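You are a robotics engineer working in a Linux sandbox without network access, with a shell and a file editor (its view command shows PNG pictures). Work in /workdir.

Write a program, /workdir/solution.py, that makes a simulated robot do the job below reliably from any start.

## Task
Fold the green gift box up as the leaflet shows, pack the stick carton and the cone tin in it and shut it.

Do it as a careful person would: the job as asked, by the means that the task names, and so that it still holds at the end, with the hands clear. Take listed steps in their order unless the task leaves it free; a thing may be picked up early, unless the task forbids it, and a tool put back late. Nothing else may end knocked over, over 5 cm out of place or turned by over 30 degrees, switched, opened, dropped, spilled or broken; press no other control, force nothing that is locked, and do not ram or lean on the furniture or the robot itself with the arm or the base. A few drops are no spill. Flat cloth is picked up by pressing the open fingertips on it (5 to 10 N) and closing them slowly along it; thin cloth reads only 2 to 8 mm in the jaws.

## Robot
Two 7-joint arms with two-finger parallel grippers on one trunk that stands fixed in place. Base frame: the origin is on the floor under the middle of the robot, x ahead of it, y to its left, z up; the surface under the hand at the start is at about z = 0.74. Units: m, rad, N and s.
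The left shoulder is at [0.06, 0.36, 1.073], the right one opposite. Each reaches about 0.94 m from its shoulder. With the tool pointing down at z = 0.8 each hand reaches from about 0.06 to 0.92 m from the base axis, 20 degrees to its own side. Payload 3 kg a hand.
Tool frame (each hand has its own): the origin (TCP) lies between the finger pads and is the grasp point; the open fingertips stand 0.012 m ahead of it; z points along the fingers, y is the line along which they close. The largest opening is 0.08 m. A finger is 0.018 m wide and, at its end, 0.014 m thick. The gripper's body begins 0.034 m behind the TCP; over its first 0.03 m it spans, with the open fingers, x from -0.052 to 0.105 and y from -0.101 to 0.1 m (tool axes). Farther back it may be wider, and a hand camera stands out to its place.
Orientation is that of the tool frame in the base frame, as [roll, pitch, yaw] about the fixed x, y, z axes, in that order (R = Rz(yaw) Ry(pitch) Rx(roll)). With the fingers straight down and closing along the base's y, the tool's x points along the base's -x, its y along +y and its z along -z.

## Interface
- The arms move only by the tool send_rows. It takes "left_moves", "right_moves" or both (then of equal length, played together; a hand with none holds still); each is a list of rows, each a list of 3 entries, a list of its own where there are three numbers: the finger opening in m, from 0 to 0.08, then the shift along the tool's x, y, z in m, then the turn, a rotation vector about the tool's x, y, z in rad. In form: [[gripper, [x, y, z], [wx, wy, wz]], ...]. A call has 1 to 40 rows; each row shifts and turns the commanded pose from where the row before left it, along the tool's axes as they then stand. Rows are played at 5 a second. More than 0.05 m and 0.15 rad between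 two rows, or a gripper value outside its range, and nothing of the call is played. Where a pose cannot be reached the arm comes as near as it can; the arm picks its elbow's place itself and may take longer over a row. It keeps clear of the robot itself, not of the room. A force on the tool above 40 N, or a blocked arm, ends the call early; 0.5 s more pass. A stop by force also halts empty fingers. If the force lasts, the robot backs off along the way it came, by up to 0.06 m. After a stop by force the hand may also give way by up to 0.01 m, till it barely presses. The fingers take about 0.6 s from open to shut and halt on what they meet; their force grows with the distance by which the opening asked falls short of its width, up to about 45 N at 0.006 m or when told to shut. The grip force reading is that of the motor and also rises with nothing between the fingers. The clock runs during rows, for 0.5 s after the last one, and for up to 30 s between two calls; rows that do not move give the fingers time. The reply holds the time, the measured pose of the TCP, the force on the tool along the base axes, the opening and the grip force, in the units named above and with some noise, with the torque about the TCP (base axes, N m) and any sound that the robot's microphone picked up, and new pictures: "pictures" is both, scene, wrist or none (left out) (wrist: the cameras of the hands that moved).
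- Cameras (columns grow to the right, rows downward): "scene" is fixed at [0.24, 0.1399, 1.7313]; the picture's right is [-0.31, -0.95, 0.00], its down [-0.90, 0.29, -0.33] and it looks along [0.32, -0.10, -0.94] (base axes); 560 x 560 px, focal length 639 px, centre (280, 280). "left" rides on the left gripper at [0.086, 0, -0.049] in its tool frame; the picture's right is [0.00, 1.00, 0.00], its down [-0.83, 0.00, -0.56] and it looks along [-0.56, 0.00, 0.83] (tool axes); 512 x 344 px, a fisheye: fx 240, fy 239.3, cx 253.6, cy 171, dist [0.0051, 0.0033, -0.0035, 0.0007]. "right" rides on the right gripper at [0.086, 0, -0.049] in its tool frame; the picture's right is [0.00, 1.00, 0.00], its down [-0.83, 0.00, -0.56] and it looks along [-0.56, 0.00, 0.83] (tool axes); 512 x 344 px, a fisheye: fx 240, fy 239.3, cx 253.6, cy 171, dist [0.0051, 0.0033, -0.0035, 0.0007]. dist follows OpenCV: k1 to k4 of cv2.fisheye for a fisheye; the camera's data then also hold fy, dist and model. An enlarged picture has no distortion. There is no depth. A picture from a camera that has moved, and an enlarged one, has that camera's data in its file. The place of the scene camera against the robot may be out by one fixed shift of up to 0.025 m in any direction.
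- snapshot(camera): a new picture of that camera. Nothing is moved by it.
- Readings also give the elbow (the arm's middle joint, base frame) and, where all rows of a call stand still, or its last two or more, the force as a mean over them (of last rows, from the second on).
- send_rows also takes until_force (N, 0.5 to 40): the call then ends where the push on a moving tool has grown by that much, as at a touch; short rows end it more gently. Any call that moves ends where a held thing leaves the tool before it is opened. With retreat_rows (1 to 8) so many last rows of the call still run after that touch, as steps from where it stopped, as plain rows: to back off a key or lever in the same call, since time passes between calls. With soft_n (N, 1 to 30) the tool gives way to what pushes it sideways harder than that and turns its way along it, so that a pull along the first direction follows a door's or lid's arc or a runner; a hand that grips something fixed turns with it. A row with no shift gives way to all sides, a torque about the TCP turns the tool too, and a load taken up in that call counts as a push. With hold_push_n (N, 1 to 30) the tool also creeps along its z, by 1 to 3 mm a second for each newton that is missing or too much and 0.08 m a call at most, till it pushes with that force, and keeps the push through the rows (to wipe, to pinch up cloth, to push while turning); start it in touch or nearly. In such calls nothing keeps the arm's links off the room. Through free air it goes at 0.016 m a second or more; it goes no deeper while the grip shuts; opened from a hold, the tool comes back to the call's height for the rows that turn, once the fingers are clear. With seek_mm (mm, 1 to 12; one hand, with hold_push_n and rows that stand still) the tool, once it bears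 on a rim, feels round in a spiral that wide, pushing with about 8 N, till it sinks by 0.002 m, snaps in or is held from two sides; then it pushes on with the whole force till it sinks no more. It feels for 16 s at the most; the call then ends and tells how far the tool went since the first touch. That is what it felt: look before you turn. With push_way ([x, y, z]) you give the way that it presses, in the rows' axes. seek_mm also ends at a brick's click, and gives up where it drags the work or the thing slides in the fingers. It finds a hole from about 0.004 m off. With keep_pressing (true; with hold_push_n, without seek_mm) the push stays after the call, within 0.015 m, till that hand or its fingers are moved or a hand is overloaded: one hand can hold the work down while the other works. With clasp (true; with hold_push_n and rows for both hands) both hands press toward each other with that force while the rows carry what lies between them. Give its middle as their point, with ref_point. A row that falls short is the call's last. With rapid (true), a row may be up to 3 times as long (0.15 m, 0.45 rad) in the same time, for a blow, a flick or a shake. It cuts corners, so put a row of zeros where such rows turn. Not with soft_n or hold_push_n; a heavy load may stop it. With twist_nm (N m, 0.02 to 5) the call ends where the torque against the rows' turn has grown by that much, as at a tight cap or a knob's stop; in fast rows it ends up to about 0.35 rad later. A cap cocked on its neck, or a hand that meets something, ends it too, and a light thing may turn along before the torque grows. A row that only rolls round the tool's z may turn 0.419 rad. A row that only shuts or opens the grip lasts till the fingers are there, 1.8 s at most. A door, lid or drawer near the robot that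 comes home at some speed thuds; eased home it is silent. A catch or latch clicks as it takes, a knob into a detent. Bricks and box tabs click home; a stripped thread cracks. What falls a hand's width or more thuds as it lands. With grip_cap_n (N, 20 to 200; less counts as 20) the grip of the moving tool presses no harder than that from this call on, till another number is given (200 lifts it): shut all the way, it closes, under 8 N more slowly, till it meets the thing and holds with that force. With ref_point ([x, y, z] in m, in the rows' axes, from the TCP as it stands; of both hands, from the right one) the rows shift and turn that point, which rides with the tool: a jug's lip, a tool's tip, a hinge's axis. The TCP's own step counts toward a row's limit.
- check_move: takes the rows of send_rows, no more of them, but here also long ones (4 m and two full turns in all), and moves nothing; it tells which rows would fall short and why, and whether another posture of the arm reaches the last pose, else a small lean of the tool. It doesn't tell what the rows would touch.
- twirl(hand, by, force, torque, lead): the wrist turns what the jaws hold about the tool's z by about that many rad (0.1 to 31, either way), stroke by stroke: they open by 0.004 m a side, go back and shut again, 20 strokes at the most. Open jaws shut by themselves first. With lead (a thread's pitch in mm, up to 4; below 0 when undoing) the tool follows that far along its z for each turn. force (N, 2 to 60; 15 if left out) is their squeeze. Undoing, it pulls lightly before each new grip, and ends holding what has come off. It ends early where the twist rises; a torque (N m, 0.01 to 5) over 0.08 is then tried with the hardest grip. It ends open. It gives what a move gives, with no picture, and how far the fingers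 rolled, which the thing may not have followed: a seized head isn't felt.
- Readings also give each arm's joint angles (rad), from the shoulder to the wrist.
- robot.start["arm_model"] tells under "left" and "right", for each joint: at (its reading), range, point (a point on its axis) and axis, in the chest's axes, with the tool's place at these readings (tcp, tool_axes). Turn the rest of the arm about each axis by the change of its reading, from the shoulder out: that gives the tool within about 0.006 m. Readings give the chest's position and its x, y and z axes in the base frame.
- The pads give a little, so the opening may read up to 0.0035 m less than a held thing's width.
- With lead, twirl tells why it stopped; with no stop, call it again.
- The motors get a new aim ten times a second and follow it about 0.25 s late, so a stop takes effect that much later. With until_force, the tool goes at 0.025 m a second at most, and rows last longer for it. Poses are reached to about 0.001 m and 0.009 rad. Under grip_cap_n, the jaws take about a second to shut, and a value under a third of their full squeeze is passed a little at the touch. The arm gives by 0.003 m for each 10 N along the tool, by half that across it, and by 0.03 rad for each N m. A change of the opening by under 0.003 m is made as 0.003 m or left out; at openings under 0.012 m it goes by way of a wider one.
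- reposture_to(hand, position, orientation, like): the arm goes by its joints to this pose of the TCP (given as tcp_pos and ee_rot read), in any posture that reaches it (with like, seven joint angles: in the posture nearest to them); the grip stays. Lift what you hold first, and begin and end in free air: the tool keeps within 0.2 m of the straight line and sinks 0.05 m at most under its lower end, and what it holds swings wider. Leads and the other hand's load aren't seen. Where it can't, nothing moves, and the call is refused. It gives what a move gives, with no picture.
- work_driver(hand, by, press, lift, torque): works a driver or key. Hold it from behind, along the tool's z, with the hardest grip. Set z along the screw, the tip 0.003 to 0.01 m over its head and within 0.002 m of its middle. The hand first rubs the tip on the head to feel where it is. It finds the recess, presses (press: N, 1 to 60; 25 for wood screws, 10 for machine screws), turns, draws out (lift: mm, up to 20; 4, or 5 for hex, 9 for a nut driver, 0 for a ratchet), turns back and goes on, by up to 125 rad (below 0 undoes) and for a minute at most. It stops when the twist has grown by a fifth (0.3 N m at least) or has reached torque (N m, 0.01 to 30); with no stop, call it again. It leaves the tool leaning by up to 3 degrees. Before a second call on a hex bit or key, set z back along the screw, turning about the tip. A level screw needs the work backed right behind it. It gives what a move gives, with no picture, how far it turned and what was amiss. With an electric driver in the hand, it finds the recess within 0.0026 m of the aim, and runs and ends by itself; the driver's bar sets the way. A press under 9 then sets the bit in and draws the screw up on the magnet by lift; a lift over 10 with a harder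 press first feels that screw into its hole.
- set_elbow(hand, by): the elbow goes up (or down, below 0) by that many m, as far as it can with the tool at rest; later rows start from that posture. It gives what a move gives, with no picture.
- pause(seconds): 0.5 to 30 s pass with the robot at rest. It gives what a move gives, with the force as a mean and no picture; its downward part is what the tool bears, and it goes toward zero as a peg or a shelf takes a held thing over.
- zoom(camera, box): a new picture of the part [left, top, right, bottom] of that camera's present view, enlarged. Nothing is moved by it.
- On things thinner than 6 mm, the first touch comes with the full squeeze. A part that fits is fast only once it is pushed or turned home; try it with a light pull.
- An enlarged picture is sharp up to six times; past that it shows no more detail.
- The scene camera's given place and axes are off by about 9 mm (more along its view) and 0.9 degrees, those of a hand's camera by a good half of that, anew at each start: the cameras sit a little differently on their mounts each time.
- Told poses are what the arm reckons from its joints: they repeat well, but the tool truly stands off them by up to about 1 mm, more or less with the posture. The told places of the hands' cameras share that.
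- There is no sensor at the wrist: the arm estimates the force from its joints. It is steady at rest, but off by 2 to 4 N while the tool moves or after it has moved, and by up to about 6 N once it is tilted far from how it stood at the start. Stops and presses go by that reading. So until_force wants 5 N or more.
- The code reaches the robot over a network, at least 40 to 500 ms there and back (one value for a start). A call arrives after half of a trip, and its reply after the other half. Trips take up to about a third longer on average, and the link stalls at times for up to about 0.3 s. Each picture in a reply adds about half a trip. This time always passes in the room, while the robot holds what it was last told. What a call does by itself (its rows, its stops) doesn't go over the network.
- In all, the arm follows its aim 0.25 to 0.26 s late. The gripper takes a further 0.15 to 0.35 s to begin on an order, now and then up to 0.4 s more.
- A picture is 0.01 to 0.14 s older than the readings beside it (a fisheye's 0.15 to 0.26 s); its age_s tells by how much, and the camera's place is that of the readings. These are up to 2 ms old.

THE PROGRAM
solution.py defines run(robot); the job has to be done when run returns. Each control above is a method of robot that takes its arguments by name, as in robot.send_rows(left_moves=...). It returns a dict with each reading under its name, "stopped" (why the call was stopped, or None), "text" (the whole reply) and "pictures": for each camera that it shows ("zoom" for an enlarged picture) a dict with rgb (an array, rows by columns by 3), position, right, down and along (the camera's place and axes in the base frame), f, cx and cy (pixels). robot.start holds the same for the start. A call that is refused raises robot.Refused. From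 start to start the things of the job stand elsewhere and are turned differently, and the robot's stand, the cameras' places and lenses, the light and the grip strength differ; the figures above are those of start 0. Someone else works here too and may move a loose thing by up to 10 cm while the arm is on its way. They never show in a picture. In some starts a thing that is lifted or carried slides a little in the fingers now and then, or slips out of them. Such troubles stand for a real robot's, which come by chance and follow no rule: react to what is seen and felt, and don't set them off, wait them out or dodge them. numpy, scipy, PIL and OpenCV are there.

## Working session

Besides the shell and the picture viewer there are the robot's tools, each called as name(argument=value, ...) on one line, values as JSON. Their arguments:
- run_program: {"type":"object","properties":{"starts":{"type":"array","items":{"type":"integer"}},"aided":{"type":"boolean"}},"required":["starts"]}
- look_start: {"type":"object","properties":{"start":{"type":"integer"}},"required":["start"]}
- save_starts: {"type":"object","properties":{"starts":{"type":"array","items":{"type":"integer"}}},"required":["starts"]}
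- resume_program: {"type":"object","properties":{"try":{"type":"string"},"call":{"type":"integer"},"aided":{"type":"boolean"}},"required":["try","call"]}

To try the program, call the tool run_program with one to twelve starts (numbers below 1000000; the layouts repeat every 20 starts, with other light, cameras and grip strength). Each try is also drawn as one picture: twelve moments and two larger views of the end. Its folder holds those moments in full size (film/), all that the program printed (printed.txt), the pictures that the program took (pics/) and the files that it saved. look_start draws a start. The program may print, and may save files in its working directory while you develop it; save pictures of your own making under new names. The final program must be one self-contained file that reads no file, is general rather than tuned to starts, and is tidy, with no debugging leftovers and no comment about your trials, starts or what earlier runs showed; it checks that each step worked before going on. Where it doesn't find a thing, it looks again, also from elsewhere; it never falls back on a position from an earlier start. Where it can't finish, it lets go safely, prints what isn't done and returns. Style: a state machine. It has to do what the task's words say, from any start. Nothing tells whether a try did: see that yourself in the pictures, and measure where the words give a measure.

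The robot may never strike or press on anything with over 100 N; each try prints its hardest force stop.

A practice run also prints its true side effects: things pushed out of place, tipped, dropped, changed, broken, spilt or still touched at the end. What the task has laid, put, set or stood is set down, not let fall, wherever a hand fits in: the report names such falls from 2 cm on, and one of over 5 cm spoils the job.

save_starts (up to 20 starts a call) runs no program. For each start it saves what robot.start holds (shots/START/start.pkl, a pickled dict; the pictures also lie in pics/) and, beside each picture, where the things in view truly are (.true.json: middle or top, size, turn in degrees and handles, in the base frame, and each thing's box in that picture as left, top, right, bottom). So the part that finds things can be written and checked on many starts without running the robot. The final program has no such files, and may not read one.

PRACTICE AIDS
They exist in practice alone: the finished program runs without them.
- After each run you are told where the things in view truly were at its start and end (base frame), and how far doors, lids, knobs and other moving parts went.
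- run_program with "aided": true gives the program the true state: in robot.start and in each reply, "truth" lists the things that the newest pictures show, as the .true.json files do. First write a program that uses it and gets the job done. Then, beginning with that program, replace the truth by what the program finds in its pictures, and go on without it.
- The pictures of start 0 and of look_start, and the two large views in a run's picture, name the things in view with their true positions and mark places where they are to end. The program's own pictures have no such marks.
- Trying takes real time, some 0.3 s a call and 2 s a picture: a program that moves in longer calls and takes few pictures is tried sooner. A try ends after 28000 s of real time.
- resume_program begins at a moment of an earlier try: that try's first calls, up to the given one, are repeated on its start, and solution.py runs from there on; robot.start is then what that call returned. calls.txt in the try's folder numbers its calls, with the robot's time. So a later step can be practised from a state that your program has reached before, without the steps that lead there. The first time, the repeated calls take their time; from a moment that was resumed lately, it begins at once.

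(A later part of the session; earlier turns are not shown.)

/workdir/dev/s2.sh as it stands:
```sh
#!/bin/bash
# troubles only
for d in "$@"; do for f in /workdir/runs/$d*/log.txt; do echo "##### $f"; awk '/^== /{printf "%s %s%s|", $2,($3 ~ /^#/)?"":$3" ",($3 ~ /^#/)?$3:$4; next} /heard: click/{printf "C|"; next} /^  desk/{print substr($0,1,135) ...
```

```bash
cd /workdir; dev/s2.sh 105
```

```text
##### /workdir/runs/105_start11/log.txt
survey #0|align #12|  desk [ 348. -534.  822.  -24.] card [477.   71.3 -64.3] {'stick carton': (array([467., 430.]), -42), 'cone tin': (array([ 541., -267.
  NOTE #27 49s stopped in row 3 (right hand):  at 40 N
  at align:1328 > clear_room:1316 > park:1229 > pick:1188 > move:748
  #30 true {'x': 476.3, 'y': 70.6, 'yaw': -64.1} {'stick carton': [469.0, 465.0, 9.0], 'cone tin': [492.0, -219.0, 9.0]}
align: a hand met something
align #36|crease #61|front wall #78|back wall #98|right ears #118|left ears #138|left side #157|C|right side #179|C|tin #200|carton #211|inspection #223| cone tin [ 43.1 -18.9] -46 true| stick carton [ 3.3 22.2] 12 tru|right wing #227|left wing #240|tuck flap #253|lid #265|
END
##### /workdir/runs/105_start16/log.txt
survey #0|align #12|  desk [ 246.  -681.   720.  -118.5] card [508.3 -68.3 120.6] {'stick carton': (array([377., 267.]), -32), 'cone tin': (array([ 476., -
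align #35|
  NOTE #40 78s stopped in row 7 (right hand):  at 40 N
align #47|crease #57|front wall #74|back wall #94|
  NOTE #105 218s stopped in row 40 (right hand):  at 40 N
right ears #114|left ears #135|left side #154|C|right side #181|C|tin #201|carton #212|inspection #223| cone tin [ 44.3 -23.1] -48 true| stick carton [ 1.2 21.7] 9 true|right wing #227|left wing #240|tuck flap #254|lid #266|
  NOTE #271 630s stopped in row 12 (left hand):  at 40 N
  NOTE #272 632s stopped in row 8 (left hand):  at 40 N
END
##### /workdir/runs/105_start6/log.txt
survey #0|align #12|  desk [ 246. -534.  738.   78.] card [430.6 112.8 -68.4] {'stick carton': (array([502., 464.]), -63), 'cone tin': (array([ 463., -270.
  NOTE #42 78s the right forearm leant on something, up to 33 N | stopped in row 9 (right hand): the arm was blocked (forearm on something outside); the commanded pose is now the measured one
  at align:1355 > overlook:1016 > move:748
  #45 true {'x': 391.0, 'y': -13.0, 'yaw': -90.5} {'stick carton': [501.0, 464.0, 9.0], 'cone tin': [460.0, -352.0, 9.0]}
align: a hand met something
  NOTE #46 80s the right forearm leant on something, up to 48 N | hardest press of base, trunk or arm so far: 46 N | stopped in row 2 (right hand): the arm was blocked (forearm on something outside); the commanded pose is now the measured one
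align: a hand met something
  NOTE #47 82s the right forearm leant on something, up to 33 N | hardest press of base, trunk or arm so far: 46 N | stopped in row 2 (right hand): the arm was blocked (forearm on something outside); the commanded pose is now the measured one
align: a hand met something
  NOTE #48 83s the right forearm leant on something, up to 45 N | hardest press of base, trunk or arm so far: 46 N | stopped in row 1 (right hand): the arm was blocked (forearm on something outside); the commanded pose is now the measured one
align: a hand met something
  NOTE #49 84s hardest press of base, trunk or arm so far: 46 N
  NOTE #50 85s reposture_to the right forearm leant on something, up to 12 N | hardest press of base, trunk or arm so far: 46 N
  NOTE #51 86s hardest press of base, trunk or arm so far: 46 N
  NOTE #54 88s hardest press of base, trunk or arm so far: 46 N
  NOTE #55 88s reposture_to hardest press of base, trunk or arm so far: 46 N
align #55|
  NOTE #56 91s hardest press of base, trunk or arm so far: 46 N
  NOTE #59 93s hardest press of base, trunk or arm so far: 46 N
  NOTE #60 96s hardest press of base, trunk or arm so far: 46 N
  NOTE #61 100s hardest press of base, trunk or arm so far: 46 N
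  NOTE #64 103s hardest press of base, trunk or arm so far: 46 N
  NOTE #65 104s reposture_to hardest press of base, trunk or arm so far: 46 N
crease #65|
  NOTE #68 108s hardest press of base, trunk or arm so far: 46 N
  NOTE #69 111s hardest press of base, trunk or arm so far: 46 N
  NOTE #72 115s hardest press of base, trunk or arm so far: 46 N
  NOTE #73 115s hardest press of base, trunk or arm so far: 46 N
  NOTE #75 116s hardest press of base, trunk or arm so far: 46 N
  NOTE #76 119s hardest press of base, trunk or arm so far: 46 N
  NOTE #77 120s hardest press of base, trunk or arm so far: 46 N
  NOTE #78 122s hardest press of base, trunk or arm so far: 46 N
  NOTE #79 129s hardest press of base, trunk or arm so far: 46 N
  NOTE #80 130s hardest press of base, trunk or arm so far: 46 N
front wall #82|
  NOTE #83 133s hardest press of base, trunk or arm so far: 46 N
  NOTE #86 137s hardest press of base, trunk or arm so far: 46 N
  NOTE #87 138s hardest press of base, trunk or arm so far: 46 N
  NOTE #89 139s hardest press of base, trunk or arm so far: 46 N
  NOTE #90 141s hardest press of base, trunk or arm so far: 46 N
  NOTE #91 142s hardest press of base, trunk or arm so far: 46 N
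  NOTE #92 144s hardest press of base, trunk or arm so far: 46 N
  NOTE #93 149s hardest press of base, trunk or arm so far: 46 N
  NOTE #94 150s hardest press of base, trunk or arm so far: 46 N
  NOTE #95 151s hardest press of base, trunk or arm so far: 46 N
  NOTE #96 154s hardest press of base, trunk or arm so far: 46 N
  NOTE #97 160s hardest press of base, trunk or arm so far: 46 N
  NOTE #98 181s pause hardest press of base, trunk or arm so far: 46 N
  NOTE #99 184s hardest press of base, trunk or arm so far: 46 N
  NOTE #102 187s hardest press of base, trunk or arm so far: 46 N
back wall #102|
  NOTE #103 190s hardest press of base, trunk or arm so far: 46 N
  NOTE #104 193s reposture_to hardest press of base, trunk or arm so far: 46 N
  NOTE #105 195s hardest press of base, trunk or arm so far: 46 N
  NOTE #108 196s hardest press of base, trunk or arm so far: 46 N
  NOTE #109 199s hardest press of base, trunk or arm so far: 46 N
  NOTE #112 201s hardest press of base, trunk or arm so far: 46 N
  NOTE #113 210s hardest press of base, trunk or arm so far: 46 N
  NOTE #114 212s hardest press of base, trunk or arm so far: 46 N
  NOTE #115 228s pause hardest press of base, trunk or arm so far: 46 N
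  NOTE #116 230s hardest press of base, trunk or arm so far: 46 N
  NOTE #117 232s hardest press of base, trunk or arm so far: 46 N
  NOTE #118 235s hardest press of base, trunk or arm so far: 46 N
  NOTE #119 237s hardest press of base, trunk or arm so far: 46 N
right ears #121|
  NOTE #124 243s hardest press of base, trunk or arm so far: 46 N
  NOTE #125 245s hardest press of base, trunk or arm so far: 46 N
  NOTE #126 248s hardest press of base, trunk or arm so far: 46 N
  NOTE #127 250s hardest press of base, trunk or arm so far: 46 N
  NOTE #129 251s hardest press of base, trunk or arm so far: 46 N
  NOTE #130 253s hardest press of base, trunk or arm so far: 46 N
  NOTE #131 262s hardest press of base, trunk or arm so far: 46 N
  NOTE #132 263s hardest press of base, trunk or arm so far: 46 N
  NOTE #133 266s hardest press of base, trunk or arm so far: 46 N
  NOTE #134 275s hardest press of base, trunk or arm so far: 46 N
  NOTE #135 276s hardest press of base, trunk or arm so far: 46 N
  NOTE #136 278s hardest press of base, trunk or arm so far: 46 N
  NOTE #137 280s reposture_to hardest press of base, trunk or arm so far: 46 N
  NOTE #138 284s hardest press of base, trunk or arm so far: 46 N
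  NOTE #139 286s hardest press of base, trunk or arm so far: 46 N
  NOTE #140 288s reposture_to hardest press of base, trunk or arm so far: 46 N
left ears #142|
  NOTE #145 295s hardest press of base, trunk or arm so far: 46 N
  NOTE #146 297s hardest press of base, trunk or arm so far: 46 N
  NOTE #147 298s hardest press of base, trunk or arm so far: 46 N
  NOTE #149 300s hardest press of base, trunk or arm so far: 46 N
  NOTE #150 302s hardest press of base, trunk or arm so far: 46 N
  NOTE #151 310s hardest press of base, trunk or arm so far: 46 N
  NOTE #152 312s hardest press of base, trunk or arm so far: 46 N
  NOTE #153 317s hardest press of base, trunk or arm so far: 46 N
  NOTE #154 325s hardest press of base, trunk or arm so far: 46 N
  NOTE #155 327s hardest press of base, trunk or arm so far: 46 N
  NOTE #156 329s hardest press of base, trunk or arm so far: 46 N
  NOTE #157 331s reposture_to hardest press of base, trunk or arm so far: 46 N
  NOTE #158 334s hardest press of base, trunk or arm so far: 46 N
  NOTE #159 336s hardest press of base, trunk or arm so far: 46 N
left side #161|
  NOTE #164 342s hardest press of base, trunk or arm so far: 46 N
  NOTE #165 344s hardest press of base, trunk or arm so far: 46 N
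  NOTE #166 347s hardest press of base, trunk or arm so far: 46 N
  NOTE #168 349s hardest press of base, trunk or arm so far: 46 N
  NOTE #169 354s hardest press of base, trunk or arm so far: 46 N
  NOTE #170 363s hardest press of base, trunk or arm so far: 46 N
  NOTE #171 363s hardest press of base, trunk or arm so far: 46 N
  NOTE #172 368s hardest press of base, trunk or arm so far: 46 N
  NOTE #173 371s hardest press of base, trunk or arm so far: 46 N
  NOTE #174 374s hardest press of base, trunk or arm so far: 46 N
  NOTE #175 378s hardest press of base, trunk or arm so far: 46 N
  NOTE #176 380s hardest press of base, trunk or arm so far: 46 N
  NOTE #177 384s hardest press of base, trunk or arm so far: 46 N
  NOTE #178 386s hardest press of base, trunk or arm so far: 46 N
  NOTE #179 390s hardest press of base, trunk or arm so far: 46 N
  NOTE #180 393s hardest press of base, trunk or arm so far: 46 N
  NOTE #181 396s hardest press of base, trunk or arm so far: 46 N
  NOTE #182 399s hardest press of base, trunk or arm so far: 46 N
  NOTE #183 402s hardest press of base, trunk or arm so far: 46 N
  NOTE #184 405s hardest press of base, trunk or arm so far: 46 N
  NOTE #185 408s hardest press of base, trunk or arm so far: 46 N
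  NOTE #186 411s hardest press of base, trunk or arm so far: 46 N
  NOTE #187 414s hardest press of base, trunk or arm so far: 46 N
  NOTE #188 416s hardest press of base, trunk or arm so far: 46 N
  NOTE #189 418s reposture_to hardest press of base, trunk or arm so far: 46 N
  NOTE #190 422s hardest press of base, trunk or arm so far: 46 N
  NOTE #191 423s hardest press of base, trunk or arm so far: 46 N
  at side:1607
  #194 true {'lt': 52.9, 'li': 63.3, 'lo': 50.2, 'rbe': 71.7, 'rfe': 85.0, 'lfe': 83.7, 'lbe': 82.5, 'x': 478.0, 'y': 60.0, 'yaw': -89.5} {'stick carton': [501.0, 464.0, 9.0], 'cone tin': [460.0, -352.0, 9.0]}
left side: the left side did not lock
  NOTE #195 424s hardest press of base, trunk or arm so far: 46 N
  NOTE #196 425s hardest press of base, trunk or arm so far: 46 N
  NOTE #199 427s hardest press of base, trunk or arm so far: 46 N
left side #199|
  NOTE #202 430s hardest press of base, trunk or arm so far: 46 N
  NOTE #203 433s hardest press of base, trunk or arm so far: 46 N
  NOTE #204 435s hardest press of base, trunk or arm so far: 46 N
  NOTE #206 438s hardest press of base, trunk or arm so far: 46 N
  NOTE #207 445s hardest press of base, trunk or arm so far: 46 N
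  NOTE #208 448s hardest press of base, trunk or arm so far: 46 N
  NOTE #209 451s hardest press of base, trunk or arm so far: 46 N
C|
  NOTE #211 456s hardest press of base, trunk or arm so far: 46 N
  NOTE #212 458s hardest press of base, trunk or arm so far: 46 N
  NOTE #213 460s hardest press of base, trunk or arm so far: 46 N
  NOTE #214 462s reposture_to hardest press of base, trunk or arm so far: 46 N
  NOTE #215 466s hardest press of base, trunk or arm so far: 46 N
  NOTE #216 467s hardest press of base, trunk or arm so far: 46 N
right side #218|
  NOTE #221 471s hardest press of base, trunk or arm so far: 46 N
  NOTE #222 473s hardest press of base, trunk or arm so far: 46 N
  NOTE #223 476s hardest press of base, trunk or arm so far: 46 N
  NOTE #225 477s hardest press of base, trunk or arm so far: 46 N
  NOTE #226 482s hardest press of base, trunk or arm so far: 46 N
  NOTE #227 491s hardest press of base, trunk or arm so far: 46 N
  NOTE #228 492s hardest press of base, trunk or arm so far: 46 N
  NOTE #229 496s hardest press of base, trunk or arm so far: 46 N
  NOTE #230 499s hardest press of base, trunk or arm so far: 46 N
  NOTE #231 503s hardest press of base, trunk or arm so far: 46 N
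  NOTE #232 506s hardest press of base, trunk or arm so far: 46 N
  NOTE #233 509s hardest press of base, trunk or arm so far: 46 N
  NOTE #234 512s hardest press of base, trunk or arm so far: 46 N
  NOTE #235 515s hardest press of base, trunk or arm so far: 46 N
  NOTE #236 518s hardest press of base, trunk or arm so far: 46 N
  NOTE #237 521s hardest press of base, trunk or arm so far: 46 N
  NOTE #238 524s hardest press of base, trunk or arm so far: 46 N
  NOTE #239 527s hardest press of base, trunk or arm so far: 46 N
  NOTE #240 530s hardest press of base, trunk or arm so far: 46 N
C|
  NOTE #242 535s hardest press of base, trunk or arm so far: 46 N
  NOTE #243 537s hardest press of base, trunk or arm so far: 46 N
  NOTE #244 539s hardest press of base, trunk or arm so far: 46 N
  NOTE #245 541s reposture_to hardest press of base, trunk or arm so far: 46 N
  NOTE #246 544s hardest press of base, trunk or arm so far: 46 N
  NOTE #247 545s hardest press of base, trunk or arm so far: 46 N
tin #249|
  NOTE #250 548s hardest press of base, trunk or arm so far: 46 N
  NOTE #252 549s hardest press of base, trunk or arm so far: 46 N
  NOTE #253 550s hardest press of base, trunk or arm so far: 46 N
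  NOTE #254 552s hardest press of base, trunk or arm so far: 46 N
  NOTE #255 558s hardest press of base, trunk or arm so far: 46 N
  NOTE #256 559s hardest press of base, trunk or arm so far: 46 N
  NOTE #257 560s hardest press of base, trunk or arm so far: 46 N
  NOTE #258 563s hardest press of base, trunk or arm so far: 46 N
carton #260|
  NOTE #261 566s hardest press of base, trunk or arm so far: 46 N
  NOTE #263 568s hardest press of base, trunk or arm so far: 46 N
  NOTE #264 569s hardest press of base, trunk or arm so far: 46 N
  NOTE #265 572s hardest press of base, trunk or arm so far: 46 N
  NOTE #266 578s hardest press of base, trunk or arm so far: 46 N
  NOTE #267 580s hardest press of base, trunk or arm so far: 46 N
  NOTE #268 582s hardest press of base, trunk or arm so far: 46 N
  NOTE #269 584s hardest press of base, trunk or arm so far: 46 N
inspection #271|
  NOTE #272 587s hardest press of base, trunk or arm so far: 46 N
  NOTE #274 589s hardest press of base, trunk or arm so far: 46 N
  NOTE #275 590s hardest press of base, trunk or arm so far: 46 N
 cone tin [ 42.8 -20.2] 88 true | stick carton [-0.1 22.9] 9 true|right wing #275|
  NOTE #276 593s hardest press of base, trunk or arm so far: 46 N
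  NOTE #277 595s hardest press of base, trunk or arm so far: 46 N
  NOTE #278 597s hardest press of base, trunk or arm so far: 46 N
  NOTE #280 600s hardest press of base, trunk or arm so far: 46 N
  NOTE #281 604s hardest press of base, trunk or arm so far: 46 N
  NOTE #282 611s pause hardest press of base, trunk or arm so far: 46 N
  NOTE #283 613s hardest press of base, trunk or arm so far: 46 N
  NOTE #284 615s hardest press of base, trunk or arm so far: 46 N
  NOTE #285 618s hardest press of base, trunk or arm so far: 46 N
  NOTE #286 620s hardest press of base, trunk or arm so far: 46 N
left wing #288|
  NOTE #289 624s hardest press of base, trunk or arm so far: 46 N
  NOTE #290 626s hardest press of base, trunk or arm so far: 46 N
  NOTE #291 628s hardest press of base, trunk or arm so far: 46 N
  NOTE #293 631s hardest press of base, trunk or arm so far: 46 N
  NOTE #294 636s hardest press of base, trunk or arm so far: 46 N
  NOTE #295 642s pause hardest press of base, trunk or arm so far: 46 N
  NOTE #296 645s hardest press of base, trunk or arm so far: 46 N
  NOTE #297 646s hardest press of base, trunk or arm so far: 46 N
  NOTE #298 648s reposture_to hardest press of base, trunk or arm so far: 46 N
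  NOTE #299 652s hardest press of base, trunk or arm so far: 46 N
  NOTE #300 653s hardest press of base, trunk or arm so far: 46 N
tuck flap #302|
  NOTE #303 659s hardest press of base, trunk or arm so far: 46 N
  NOTE #304 662s hardest press of base, trunk or arm so far: 46 N
  NOTE #305 663s hardest press of base, trunk or arm so far: 46 N
  NOTE #306 671s hardest press of base, trunk or arm so far: 46 N
  NOTE #307 673s hardest press of base, trunk or arm so far: 46 N
  NOTE #308 677s hardest press of base, trunk or arm so far: 46 N
  NOTE #309 681s pause hardest press of base, trunk or arm so far: 46 N
  NOTE #310 685s hardest press of base, trunk or arm so far: 46 N
  NOTE #311 688s hardest press of base, trunk or arm so far: 46 N
  NOTE #312 692s hardest press of base, trunk or arm so far: 46 N
  NOTE #313 694s reposture_to hardest press of base, trunk or arm so far: 46 N
lid #315|
  NOTE #316 698s hardest press of base, trunk or arm so far: 46 N
  NOTE #317 701s hardest press of base, trunk or arm so far: 46 N
  NOTE #318 703s hardest press of base, trunk or arm so far: 46 N
  NOTE #319 708s hardest press of base, trunk or arm so far: 46 N
  NOTE #320 714s hardest press of base, trunk or arm so far: 46 N
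  NOTE #321 716s hardest press of base, trunk or arm so far: 46 N
  NOTE #322 721s hardest press of base, trunk or arm so far: 46 N
  NOTE #323 723s hardest press of base, trunk or arm so far: 46 N
  NOTE #324 726s hardest press of base, trunk or arm so far: 46 N
  NOTE #325 728s hardest press of base, trunk or arm so far: 46 N
  NOTE #326 731s reposture_to hardest press of base, trunk or arm so far: 46 N
END
##### /workdir/runs/105_start9/log.txt
survey #0|align #12|  desk [ 246. -735.  729. -117.] card [ 423.3 -116.6 -108.7] {'stick carton': (array([470., 229.]), 50), 'cone tin': (array([ 400., -41
  at align:1328 > clear_room:1316 > park:1232 > set_down:1206 > move:746
  #21 true {'x': 423.1, 'y': -116.4, 'yaw': -108.9} {'stick carton': [507.0, 261.0, 9.0], 'cone tin': [399.0, -418.0, 9.0]}
align: an item slipped from the fingers
align #27|crease #50|front wall #67|back wall #87|right ears #106|left ears #127|left side #145|
  NOTE #159 393s stopped in row 3 (left hand):  at 40 N
C|right side #168|C|tin #189|
  at pack_tin:1619 > move:746
  #198 true {'lt': 87.7, 'lo': 89.5, 'li': 91.6, 'rt': 89.4, 'ro': 89.5, 'ri': 89.9, 'front': 89.3, 'back': 89.5, 'lbe': 89.5, 'x': 478.4, 'y': 61.6, 'yaw': -89.3} {'stick carton': [643.0, 350.0, 9.0], 'cone tin': [429.0, -389.0, 9.0]}
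tin: an item slipped from the fingers
inspection #204|tin #212|carton #227|
  at pack_carton:1635 > move:746
  #236 true {'rt': 89.4, 'lt': 87.7, 'ro': 89.5, 'lo': 89.5, 'li': 91.6, 'lfe': 89.5, 'back': 89.5, 'front': 89.3, 'ri': 89.9, 'rbe': 89.5, 'x': 478.4, 'y': 61.6, 'yaw': -89.3} {'stick carton': [631.0, 350.0, 9.0], 'cone tin': [460.0, 19.0, 12.0]}
carton: an item slipped from the fingers
inspection #242|carton #250|inspection #265| cone tin [ 43.3 -19.7] -46 true| stick carton [ 1.3 22.6] 9 true|right wing #269|left wing #282|tuck flap #295|lid #307|
END
```

```bash
cd /workdir && wc -l src/*.py dev/tail.py && cat dev/s2.sh && grep -n "startswith" dev/tail.py
```

```text
  213 src/p1_geom.py
  270 src/p2_vision.py
  158 src/p2b_things.py
  143 src/p3_arms.py
  193 src/p4_poses.py
  269 src/p5_job.py
  560 src/p6_steps.py
   97 dev/tail.py
 1903 total
#!/bin/bash
# troubles only
for d in "$@"; do for f in /workdir/runs/$d*/log.txt; do echo "##### $f"; awk '/^== /{printf "%s %s%s|", $2,($3 ~ /^#/)?"":$3" ",($3 ~ /^#/)?$3:$4; next} /heard: click/{printf "C|"; next} /^  desk/{print substr($0,1,135); next} /^  look/{ if ($0 !~ /LOST/ && $5+0>=0.8) next } /^  packed/{printf "%s|",substr($0,9,32); next} /left the tool/{next} {print "\n" $0}' $f | sed -e 's/ (the readings are from after the stop); the commanded pose is now the measured one//' -e 's/cpu [0-9.]* //' -e 's/the force on the tool passed its limit//' -e 's/send_rows //' | cut -c1-${W:-420} | grep -v '^$'; done; done
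18:            ex=' | '.join(l for l in r['text'].split('\n') if l and not l.startswith(('time:','left_','right_','chest','left joints allow','right joints allow','stops so far')) and 'picture' not in l[:12])
```

```bash
cd /workdir && cat src/p3_arms.py
```

```text
# ---------------------------------------------------------------- moving

def to(s, pose, rows=1, step=40.0):
    """A waypoint of one hand, reached in at least so many rows of at most this step."""
    return {s: pose, "rows": rows, "step": step}


def both(pose_of, rows=1, step=40.0):
    return {LEFT: pose_of(LEFT), RIGHT: pose_of(RIGHT), "rows": rows, "step": step}


def through(s, poses, step=40.0):
    return [to(s, pose, step=step) for pose in poses]


def grip(s, gap):
    return {s: Pose(None, None, gap)}


def rest(rows=1):
    return {"rows": rows}


def rotation_vector(a, b):
    return Rotation.from_matrix(a.T @ b).as_rotvec()


def outward_turn(s, pose):
    """How far a hand's camera is turned from the robot towards the hand's own side."""
    return (s * np.degrees(np.arctan2(-pose.R[1, 0], -pose.R[0, 0])) + 110) % 360 - 110


def rows_between(start, ways):
    """The poses of both hands, row by row, along a list of waypoints."""
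    path, now = [], start
    for way in ways:
        goal = {s: Pose(*(old if new is None else new for old, new in zip(now[s], way.get(s, now[s]))))
                for s in NAME}
        swings, turns, count = {}, {}, way.get("rows", 1)
        for s in NAME:
            swing = s * (outward_turn(s, goal[s]) - outward_turn(s, now[s]))
            swings[s] = swing if abs(swing) > 120 else 0.0
            turns[s] = rotation_vector(turn(z=swings[s]) @ now[s].R, goal[s].R)
            count = max(count, np.linalg.norm(goal[s].p - now[s].p) / way.get("step", 40.0),
                        (np.linalg.norm(turns[s]) + np.radians(abs(swings[s]))) / 0.13)
        count = int(np.ceil(count - 1e-6))
        path += [{s: Pose(now[s].p + t * (goal[s].p - now[s].p),
                          turn(z=t * swings[s]) @ now[s].R @ cv2.Rodrigues(t * turns[s])[0], goal[s].gap)
                  for s in NAME} for t in np.arange(1, count + 1) / count]
        now = goal
    return path


class Arms:
    """Both arms, with the poses that they were last told to take."""

    def __init__(self, robot):
        self.robot, self.reply, self.clicks = robot, robot.start, 0
        self.offset = {s: np.zeros(3) for s in NAME}
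        self.aim = {s: self.measured(s) for s in NAME}
        self.load = None

    def correct(self, s, offset):
        """Notes by how much a hand truly stands off the place that its arm tells."""
        self.aim = {**self.aim, s: self.aim[s].moved(offset - self.offset[s])}
        self.offset[s] = offset

    def measured(self, s):
        axes = Rotation.from_euler("xyz", self.reply[f"{NAME[s]}_ee_rot"]).as_matrix()
        return Pose(1000 * vec(*self.reply[f"{NAME[s]}_tcp_pos"]) - TABLE + self.offset[s], axes, self.width(s))

    def width(self, s):
        return float(np.clip(1000 * self.reply[f"{NAME[s]}_width"], 0, 80))

    def lag(self, s):
        """How far a hand is held off its aim."""
        return self.measured(s).p - self.aim[s].p

    def move(self, *ways, resumes=0, **options):
        """Follows waypoints. After a stop by force it takes up the way again, so many times."""
        movers = hands = [s for s in NAME if any(s in way for way in ways)] or [LEFT]
        path, shortfalls = rows_between(self.aim, ways), 0
        while path:
            batch = path[:40]
            self.reply = self.robot.send_rows(**{f"{NAME[s]}_moves": self._rows(s, batch) for s in hands}, **options)
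            text = self.reply["text"]
            self.clicks += "".join(re.findall(r"heard:.*", text)).count("click")
            stop = re.search(r"(?:stopped|ended) \D*(\d+).*", text)
            short = re.search(r"out of reach\D*(\d+)", text)
            row = int(np.clip(int((stop or short)[1]), 1, len(batch))) if stop or short else len(batch)
            told, path = batch[row - 1], path[row:]
            if not stop:
                self.aim = {s: self.measured(s).opened(told[s].gap) if f"{NAME[s]} hand out of reach" in text
                            else told[s] for s in NAME}
                shortfalls += bool(short)
                if shortfalls > 8 or any(np.linalg.norm(self.aim[s].p - told[s].p) > 15 for s in NAME):
                    raise Trouble("a pose was out of reach")
                path = rows_between(self.aim, path[:1]) + path[1:] if short else path
                continue
            self.aim, hands = {s: self.measured(s).opened(told[s].gap) for s in NAME}, list(NAME)
            if "left the tool" not in stop[0]:
                resumes -= 1
            elif self.load:
                self.load = None
                raise Trouble("an item slipped from the fingers")
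            if resumes < 0:
                raise Trouble("a hand met something")
            holds = [to(s, told[s], step=2) for s in NAME if s not in movers]
            path = rows_between(self.aim, [*holds, {**told, "step": 2.0}]) + path

    def work(self, *ways, **options):
        """The same in touch with the card, where a brief jolt is no reason to give up."""
        self.move(*ways, resumes=2, **options)

    def _rows(self, s, path):
        poses = [self.aim[s]] + [row[s] for row in path]
        return [[b.gap / 1000, (a.R.T @ (b.p - a.p) / 1000).tolist(), rotation_vector(a.R, b.R).tolist()]
                for a, b in zip(poses, poses[1:])]

    def reposture(self, s, pose):
        """Goes to a pose with the elbow up and the wrist well bent."""
        try:
            self.reply = self.robot.reposture_to(
                hand=NAME[s], position=((pose.p - self.offset[s] + TABLE) / 1000).tolist(),
                orientation=Rotation.from_matrix(pose.R).as_euler("xyz").tolist(),
                like=[0.1, 0.3, 0.0, 2.3, 0.0, 0.5, 0.1 - np.radians(outward_turn(s, pose))])
        except self.robot.Refused:
            self.move(to(s, pose))
            return
        if self.reply["stopped"]:
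            self.aim = {h: self.measured(h).opened(self.aim[h].gap) for h in NAME}
            raise Trouble("a hand met something")
        self.aim = {**self.aim, s: pose.opened(self.aim[s].gap)}

    def wait(self, seconds):
        self.robot.pause(seconds=seconds)

    def views(self, *sides):
        """New pictures from the cameras of these hands."""
        hands = {s: self.measured(s) for s in NAME}
        return [View(self.robot.snapshot(camera=NAME[s])["pictures"][NAME[s]], s, hands) for s in sides]
```

```bash
cd /workdir && sed -i "s/'stops so far'))/'stops so far','hardest press'))/" dev/tail.py && sed -i "s#' \$f | sed -e#' \$f | grep -v 'hardest press' | sed -e#" dev/s2.sh && cat src/p5_job.py
```

```text
# ---------------------------------------------------------------- keeping track of things

class Bench:
    """The arms, what is known of the things on the table, and the holds that the steps share."""

    def __init__(self, robot):
        self.arms = Arms(robot)
        self.card, self.slack = {}, {}
        self.desk = None
        self.items = {}
        self.tries = Counter()
        self.edge_error = 0.0

    @property
    def box(self):
        return frame_of(self.card)

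    def expect(self, angles, slack):
        """Notes the angles at which panels should now stand, and by how much they may not."""
        self.card.update(angles)
        self.slack.update(dict.fromkeys(angles, slack))

    def require(self, name, low, high=180):
        if not low <= self.card[name] <= high:
            raise Trouble(f"the {name} stands at {self.card[name]:.0f} degrees")

    def stands_at(self, goal, margin):
        return np.linalg.norm(self.box.o - goal.o) < margin and abs(wrap(self.box.yaw - goal.yaw)) < margin / 3

    def look(self, *sides, scan=None):
        """Finds the box again; `scan` names panels that may stand anywhere in a range of angles."""
        views = self.arms.views(*sides)
        self.card = follow_card(views, self.card, self.slack, scan or {})
        return views

    def overlook(self, *sides):
        """Brings hands that are clear of the box to its sides, in a good posture."""
        poses = {s: overlook_pose(self.box, s) for s in sides}
        self.arms.move(poses)
        for s in sides:
            joints = self.arms.reply[f"{NAME[s]}_joint angles"]
            if max(abs(joints[2]), abs(joints[4])) > 0.4:
                self.arms.reposture(s, poses[s])

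    def let_go(self):
        """Frees both hands from whatever they touch and lifts them clear."""
        arms = self.arms
        if arms.load:
            self.set_down()
        for s in NAME:
            pose = arms.measured(s).opened(arms.aim[s].gap)
            if pose.p[2] > 190 and arms.width(s) > 60:
                continue
            if arms.width(s) > 1.5:
                pose = pose.opened(max(pose.gap, 40))
            free = pose.drawn_back(60)
            arms.work(to(s, pose, 2), rest(3), to(s, free, step=15), to(s, free.raised(max(0, 260 - free.p[2]))))

    def recover(self, folds):
        """Frees the hands and finds the box again, if need be from other places."""
        self.let_go()
        if not self.desk:
            return
        self.slack.update(dict.fromkeys(folds, 6))
        for shift in ((0, 0, 0), (-60, 0, 70), (50, 0, 110)):
            self.overlook(*NAME)
            self.arms.move(both(lambda s: self.arms.aim[s].moved(shift)))
            with suppress(Trouble):
                self.look(*NAME, scan=folds)
                self.overlook(*NAME)
                return
        raise Trouble("the box was not found again")

    def touch_table(self, pose_at, sides):
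        """The height at which fingertips that come down meet the table; 0 where they are beyond its edge."""
        self.arms.work(*({s: pose_at(s, z) for s in sides} | rest(rows) for z, rows in ((10, 1), (2.5, 2), (-3, 5))),
                       rest())
        return {s: self.arms.lag(s)[2] - 3 if self.arms.lag(s)[2] > 1.2 else 0.0 for s in sides}

    def pin(self, s, pose, depth, pull=0.0):
        """Presses the card to the table; `pull` is the force along Y that the hand will bear."""
        sink = unit((SHOULDER[s] - pose.p) * (1, 1, 0)) * (0.5, 0.28, 0) - UP
        brace = self.box.R @ vec(0, pull, 0) * (0.42, 0.3, 0)
        self.arms.work(to(s, pose.raised(10)), to(s, pose.raised(2.5), 2), to(s, pose, 2),
                       to(s, pose.moved(2.5 * sink), 2), to(s, pose.moved(depth * sink + brace), 3), rest(2))
        if not depth - 2.2 < self.arms.lag(s)[2] < depth + 4:
            raise Trouble("the fingertips did not land on the card")

    def unpin(self, s, pose, height):
        self.arms.work(to(s, pose.raised(3), 3), to(s, pose.raised(3 + height)))

    def pinch(self, s, thickness):
        self.arms.work(grip(s, 0), rest(3))
        if abs(self.arms.width(s) - thickness) > 1.8:
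            raise Trouble("the fingers missed the card")

    def hold_front(self, s):
        """Takes the front wall, draws the box to where the hands can reach its sides and presses it down."""
        box, goal = self.box, self.second_place()
        self.arms.move(to(s, box.hand((s * 150, -70, 140), -90 + s * 90, side=s * 15, gap=40)),
                       to(s, front_grip_pose(box, s, 100)), to(s, front_grip_pose(box, s, 29), step=25))
        self.pinch(s, CARD)
        if not self.stands_at(goal, 12):
            self.arms.work(to(s, front_grip_pose(box, s, 29.5), 2),
                           {s: front_grip_pose(goal, s, 29.5), -s: overlook_pose(goal, -s), "step": 12}, rest())
            self.card.update(x=goal.o[0], y=goal.o[1], yaw=goal.yaw)
            box = goal
        self.arms.work(to(s, front_grip_pose(box, s, 25), 3), rest())
        return box

    def release_front(self, s, box):
        self.arms.work(to(s, front_grip_pose(box, s, 29), 2), grip(s, 40), rest(2),
                       to(s, front_grip_pose(box, s, 110)), to(s, front_grip_pose(box, s, 140).moved(box.R[:, 0] * s * 110)))

    def hold_tuck(self, s):
        """Takes the tuck flap from above, stands the lid upright and presses the box down by it."""
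        box, arms = self.box, self.arms
        angle = self.card["back"] + 0.7 * self.card["lid"]
        arms.move(to(s, box.hand((s * 160, 20, 275), -90 + s * 80, side=s * 10, gap=80)),
                  to(s, tuck_grip_pose(box, s, angle, 255)), to(s, tuck_grip_pose(box, s, angle, 203), step=25))
        self.pinch(s, CARD)
        arms.work(to(s, tuck_grip_pose(box, s, angle, 200.5), 2),
                  *through(s, (tuck_grip_pose(box, s, a, 200.5) for a in np.linspace(angle, 90, 5)[1:])),
                  to(s, tuck_grip_pose(box, s, 90, 199.5)), rest())
        self.expect({"back": 89.5, "lid": 0.5}, 1.0)
        return box

    def release_tuck(self, s, box):
        self.arms.work(to(s, tuck_grip_pose(box, s, 90, 203), 2), grip(s, 80), rest(2),
                       to(s, tuck_grip_pose(box, s, 90, 260)),
                       to(s, box.hand((s * 200, 10, 270), -90 + s * 75, side=s * 10)))

    # ------------------------------------------------------------ the items

    def on_desk(self):
        desk = self.desk
        region = footprint(WORLD, (desk.edge - 20, desk.end - 20), (desk.foot + 60, desk.end + 1220))
        return region & ~footprint(self.box, (-100, -55), (100, 55))

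    def note_items(self, views, items=(CARTON, TIN)):
        """Takes the items' places from pictures; tells whether all were seen whole."""
        sightings = {item: best_sighting(views, self.card, item, self.on_desk()) for item in items}
        for item, seen in sightings.items():
            if seen and (seen.whole or item not in self.items):
                self.items[item] = seen.frame
        return all(seen and seen.whole for seen in sightings.values())

    def search_item(self, item):
        """Looks over the table from several places till the item shows."""
        self.items.pop(item, None)
        for x, y, outward in ((400, 220, 0), (480, 330, 0), (560, 300, 150), (520, 250, -40)):
            self.arms.move(both(lambda s: survey_pose(s, x, self.box.o[1] / 2 - s * y, 290, outward, -10 * cs(outward)[0])))
            if self.note_items(self.arms.views(*NAME), [item]):
                break
        self.overlook(*NAME)
        if item not in self.items:
            raise Trouble(f"the {item.name} was not found")

    def hand_for(self, item):
        return LEFT if self.items[item].o[1] > self.box.o[1] else RIGHT

    def room(self):
        """How far each cell lies from things that are tall enough to meet a hand."""
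        desk = self.desk
        tall = footprint(WORLD, (desk.foot + 15, desk.middle - 225), (2000, desk.middle + 225))
        tall |= GRID[..., 1] < desk.end - 20
        if self.card.get("front", 0) > 30:
            tall |= footprint(self.box, (-150, -62), (150, 66))
        return cv2.distanceTransform((~tall).astype(np.uint8), cv2.DIST_L2, 5) * CELL

    def grasp_pose(self, s, item, offset):
        """The open hand round an item, `offset` from its middle, turned so that it has room."""
        lying, room = self.items[item], self.room()
        if item is TIN:
            cameras = [180 + s * outward for outward in (0, 45, 90, -45, 135)]
        else:
            cameras = [lying.yaw, lying.yaw + 180]
        poses = [WORLD.hand((*(lying.o[:2] + offset * cs(camera)), 9), camera, gap=80) for camera in cameras]
        outline = vec((-52, 0, 0), (110, 0, 0), *((x, y, 0) for x in (-20, 20) for y in (-101, -50, 50, 101)))

        def merit(pose):
            i, j = ((pose.p + outline @ pose.R.T - GRID[0, 0])[:, :2] / CELL).clip(0, vec(*room.shape) - 1).astype(int).T
            turned = outward_turn(s, pose)
            return (min(room[i, j].min(), 25) - abs(turned - 30) / 20 - 50 * (not -55 < turned < 190)
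                    - max(0, from_shoulder(s, pose.p) - 770))

        return max(poses, key=merit)

    def pick(self, item, offset=0.0):
        """Takes an item off the table, after a last look from just above it. Gives the hand."""
        arms = self.arms
        for _ in range(4):
            if item not in self.items:
                self.search_item(item)
            s, before = self.hand_for(item), self.items[item]
            pose = self.grasp_pose(s, item, offset)
            arms.move(to(s, pose.raised(130)), to(s, pose.raised(65)))
            seen = best_sighting(arms.views(s), self.card, item, self.on_desk())
            if seen:
                self.items[item] = seen.frame
                if seen.whole and np.linalg.norm(seen.frame.o - before.o) < 25 and self.hand_for(item) == s:
                    break
            arms.move(to(s, pose.raised(170)))
            if not self.note_items(arms.views(s), [item]) and not seen:
                self.overlook(s)
                del self.items[item]
        else:
            raise Trouble(f"the {item.name} was not seen clearly")
        pose = self.grasp_pose(s, item, offset)
        arms.move(to(s, pose.raised(45)), to(s, pose.raised(16)))
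        arms.move(to(s, pose, 3), until_force=12)
        arms.move(grip(s, 0), rest(4), grip_cap_n=20)
        if abs(arms.width(s) - (item.width - 1.3)) > 3:
            raise Trouble(f"the fingers missed the {item.name}")
        arms.load = s, pose.opened(0)
        del self.items[item]
        return s

    def put(self, gap, clear):
        """Opens the hand that holds an item and takes it away to a pose."""
        s, self.arms.load = self.arms.load[0], None
        self.arms.move(grip(s, gap), rest(2))
        self.arms.move(to(s, clear.opened(gap), step=30), grip_cap_n=200)

    def set_down(self, pose=None):
        """Sets the held item on the table, by default where it was taken."""
        s, pose = self.arms.load[0], pose or self.arms.load[1]
        height = max(60, self.arms.aim[s].p[2] - pose.p[2])
        self.arms.move(to(s, self.arms.aim[s].raised(pose.p[2] + height - self.arms.aim[s].p[2])),
                       to(s, pose.raised(height)), to(s, pose.raised(10)), to(s, pose.raised(0.3), 3), rest())
        self.put(80, pose.raised(120))

    def park(self, item, busy):
        """Moves an item to the nearest bare spot outside a part of the table."""
        s, lying, desk = self.hand_for(item), self.items[item], self.desk
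        for other, frame in self.items.items():
            if other is not item:
                busy = busy | grown(under_item(other, frame), 70)
        free = ~grown(busy, 15) & grown(desk.bare | grown(under_item(item, lying), 30), -15)
        handy = (self.room() > 125) & (from_shoulder(s, GRID) < 700) & (GRID[..., 0] > 330)
        handy &= s * (self.second_place().o[1] - GRID[..., 1]) > 290
        options = []
        for yaw in (0, 90):
            size = np.ceil(vec(item.width, item.length)[::1 if yaw else -1] / CELL).astype(int)
            spots = GRID[handy & (cv2.erode(free.astype(np.uint8), np.ones(size)) > 0)]
            cost = np.linalg.norm(spots - lying.o, axis=1) + abs(wrap(yaw - lying.yaw, 180))
            if len(spots):
                options.append((cost.min(), Frame(*spots[np.argmin(cost), :2], yaw)))
        if not options:
            raise Trouble(f"there is no room to put the {item.name} aside")
        spot = min(options, key=lambda option: option[0])[1]
        s = self.pick(item)
        taken = self.arms.load[1]
        outward = wrap(s * (spot.yaw - 180) - 45, 180) + 45 if item is CARTON else outward_turn(s, taken)
        self.set_down(WORLD.hand((*spot.o[:2], 9), 180 + s * outward, gap=0))
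        self.items[item] = spot
        self.note_items(self.arms.views(s), [item])
        self.overlook(s)

    def first_place(self):
        """Where the front and back walls are raised: the front edge well on the table or well off it."""
        edge = self.desk.edge
        return Frame(max(385, edge + (145 if edge < 285 else 80)), ramp(edge, (300, 380), (-20, -60)), -90)

    def second_place(self):
        """Where the rest is done."""
        return Frame(max(min(480, self.desk.foot - 240), self.desk.edge + 85), 60, -90)
```

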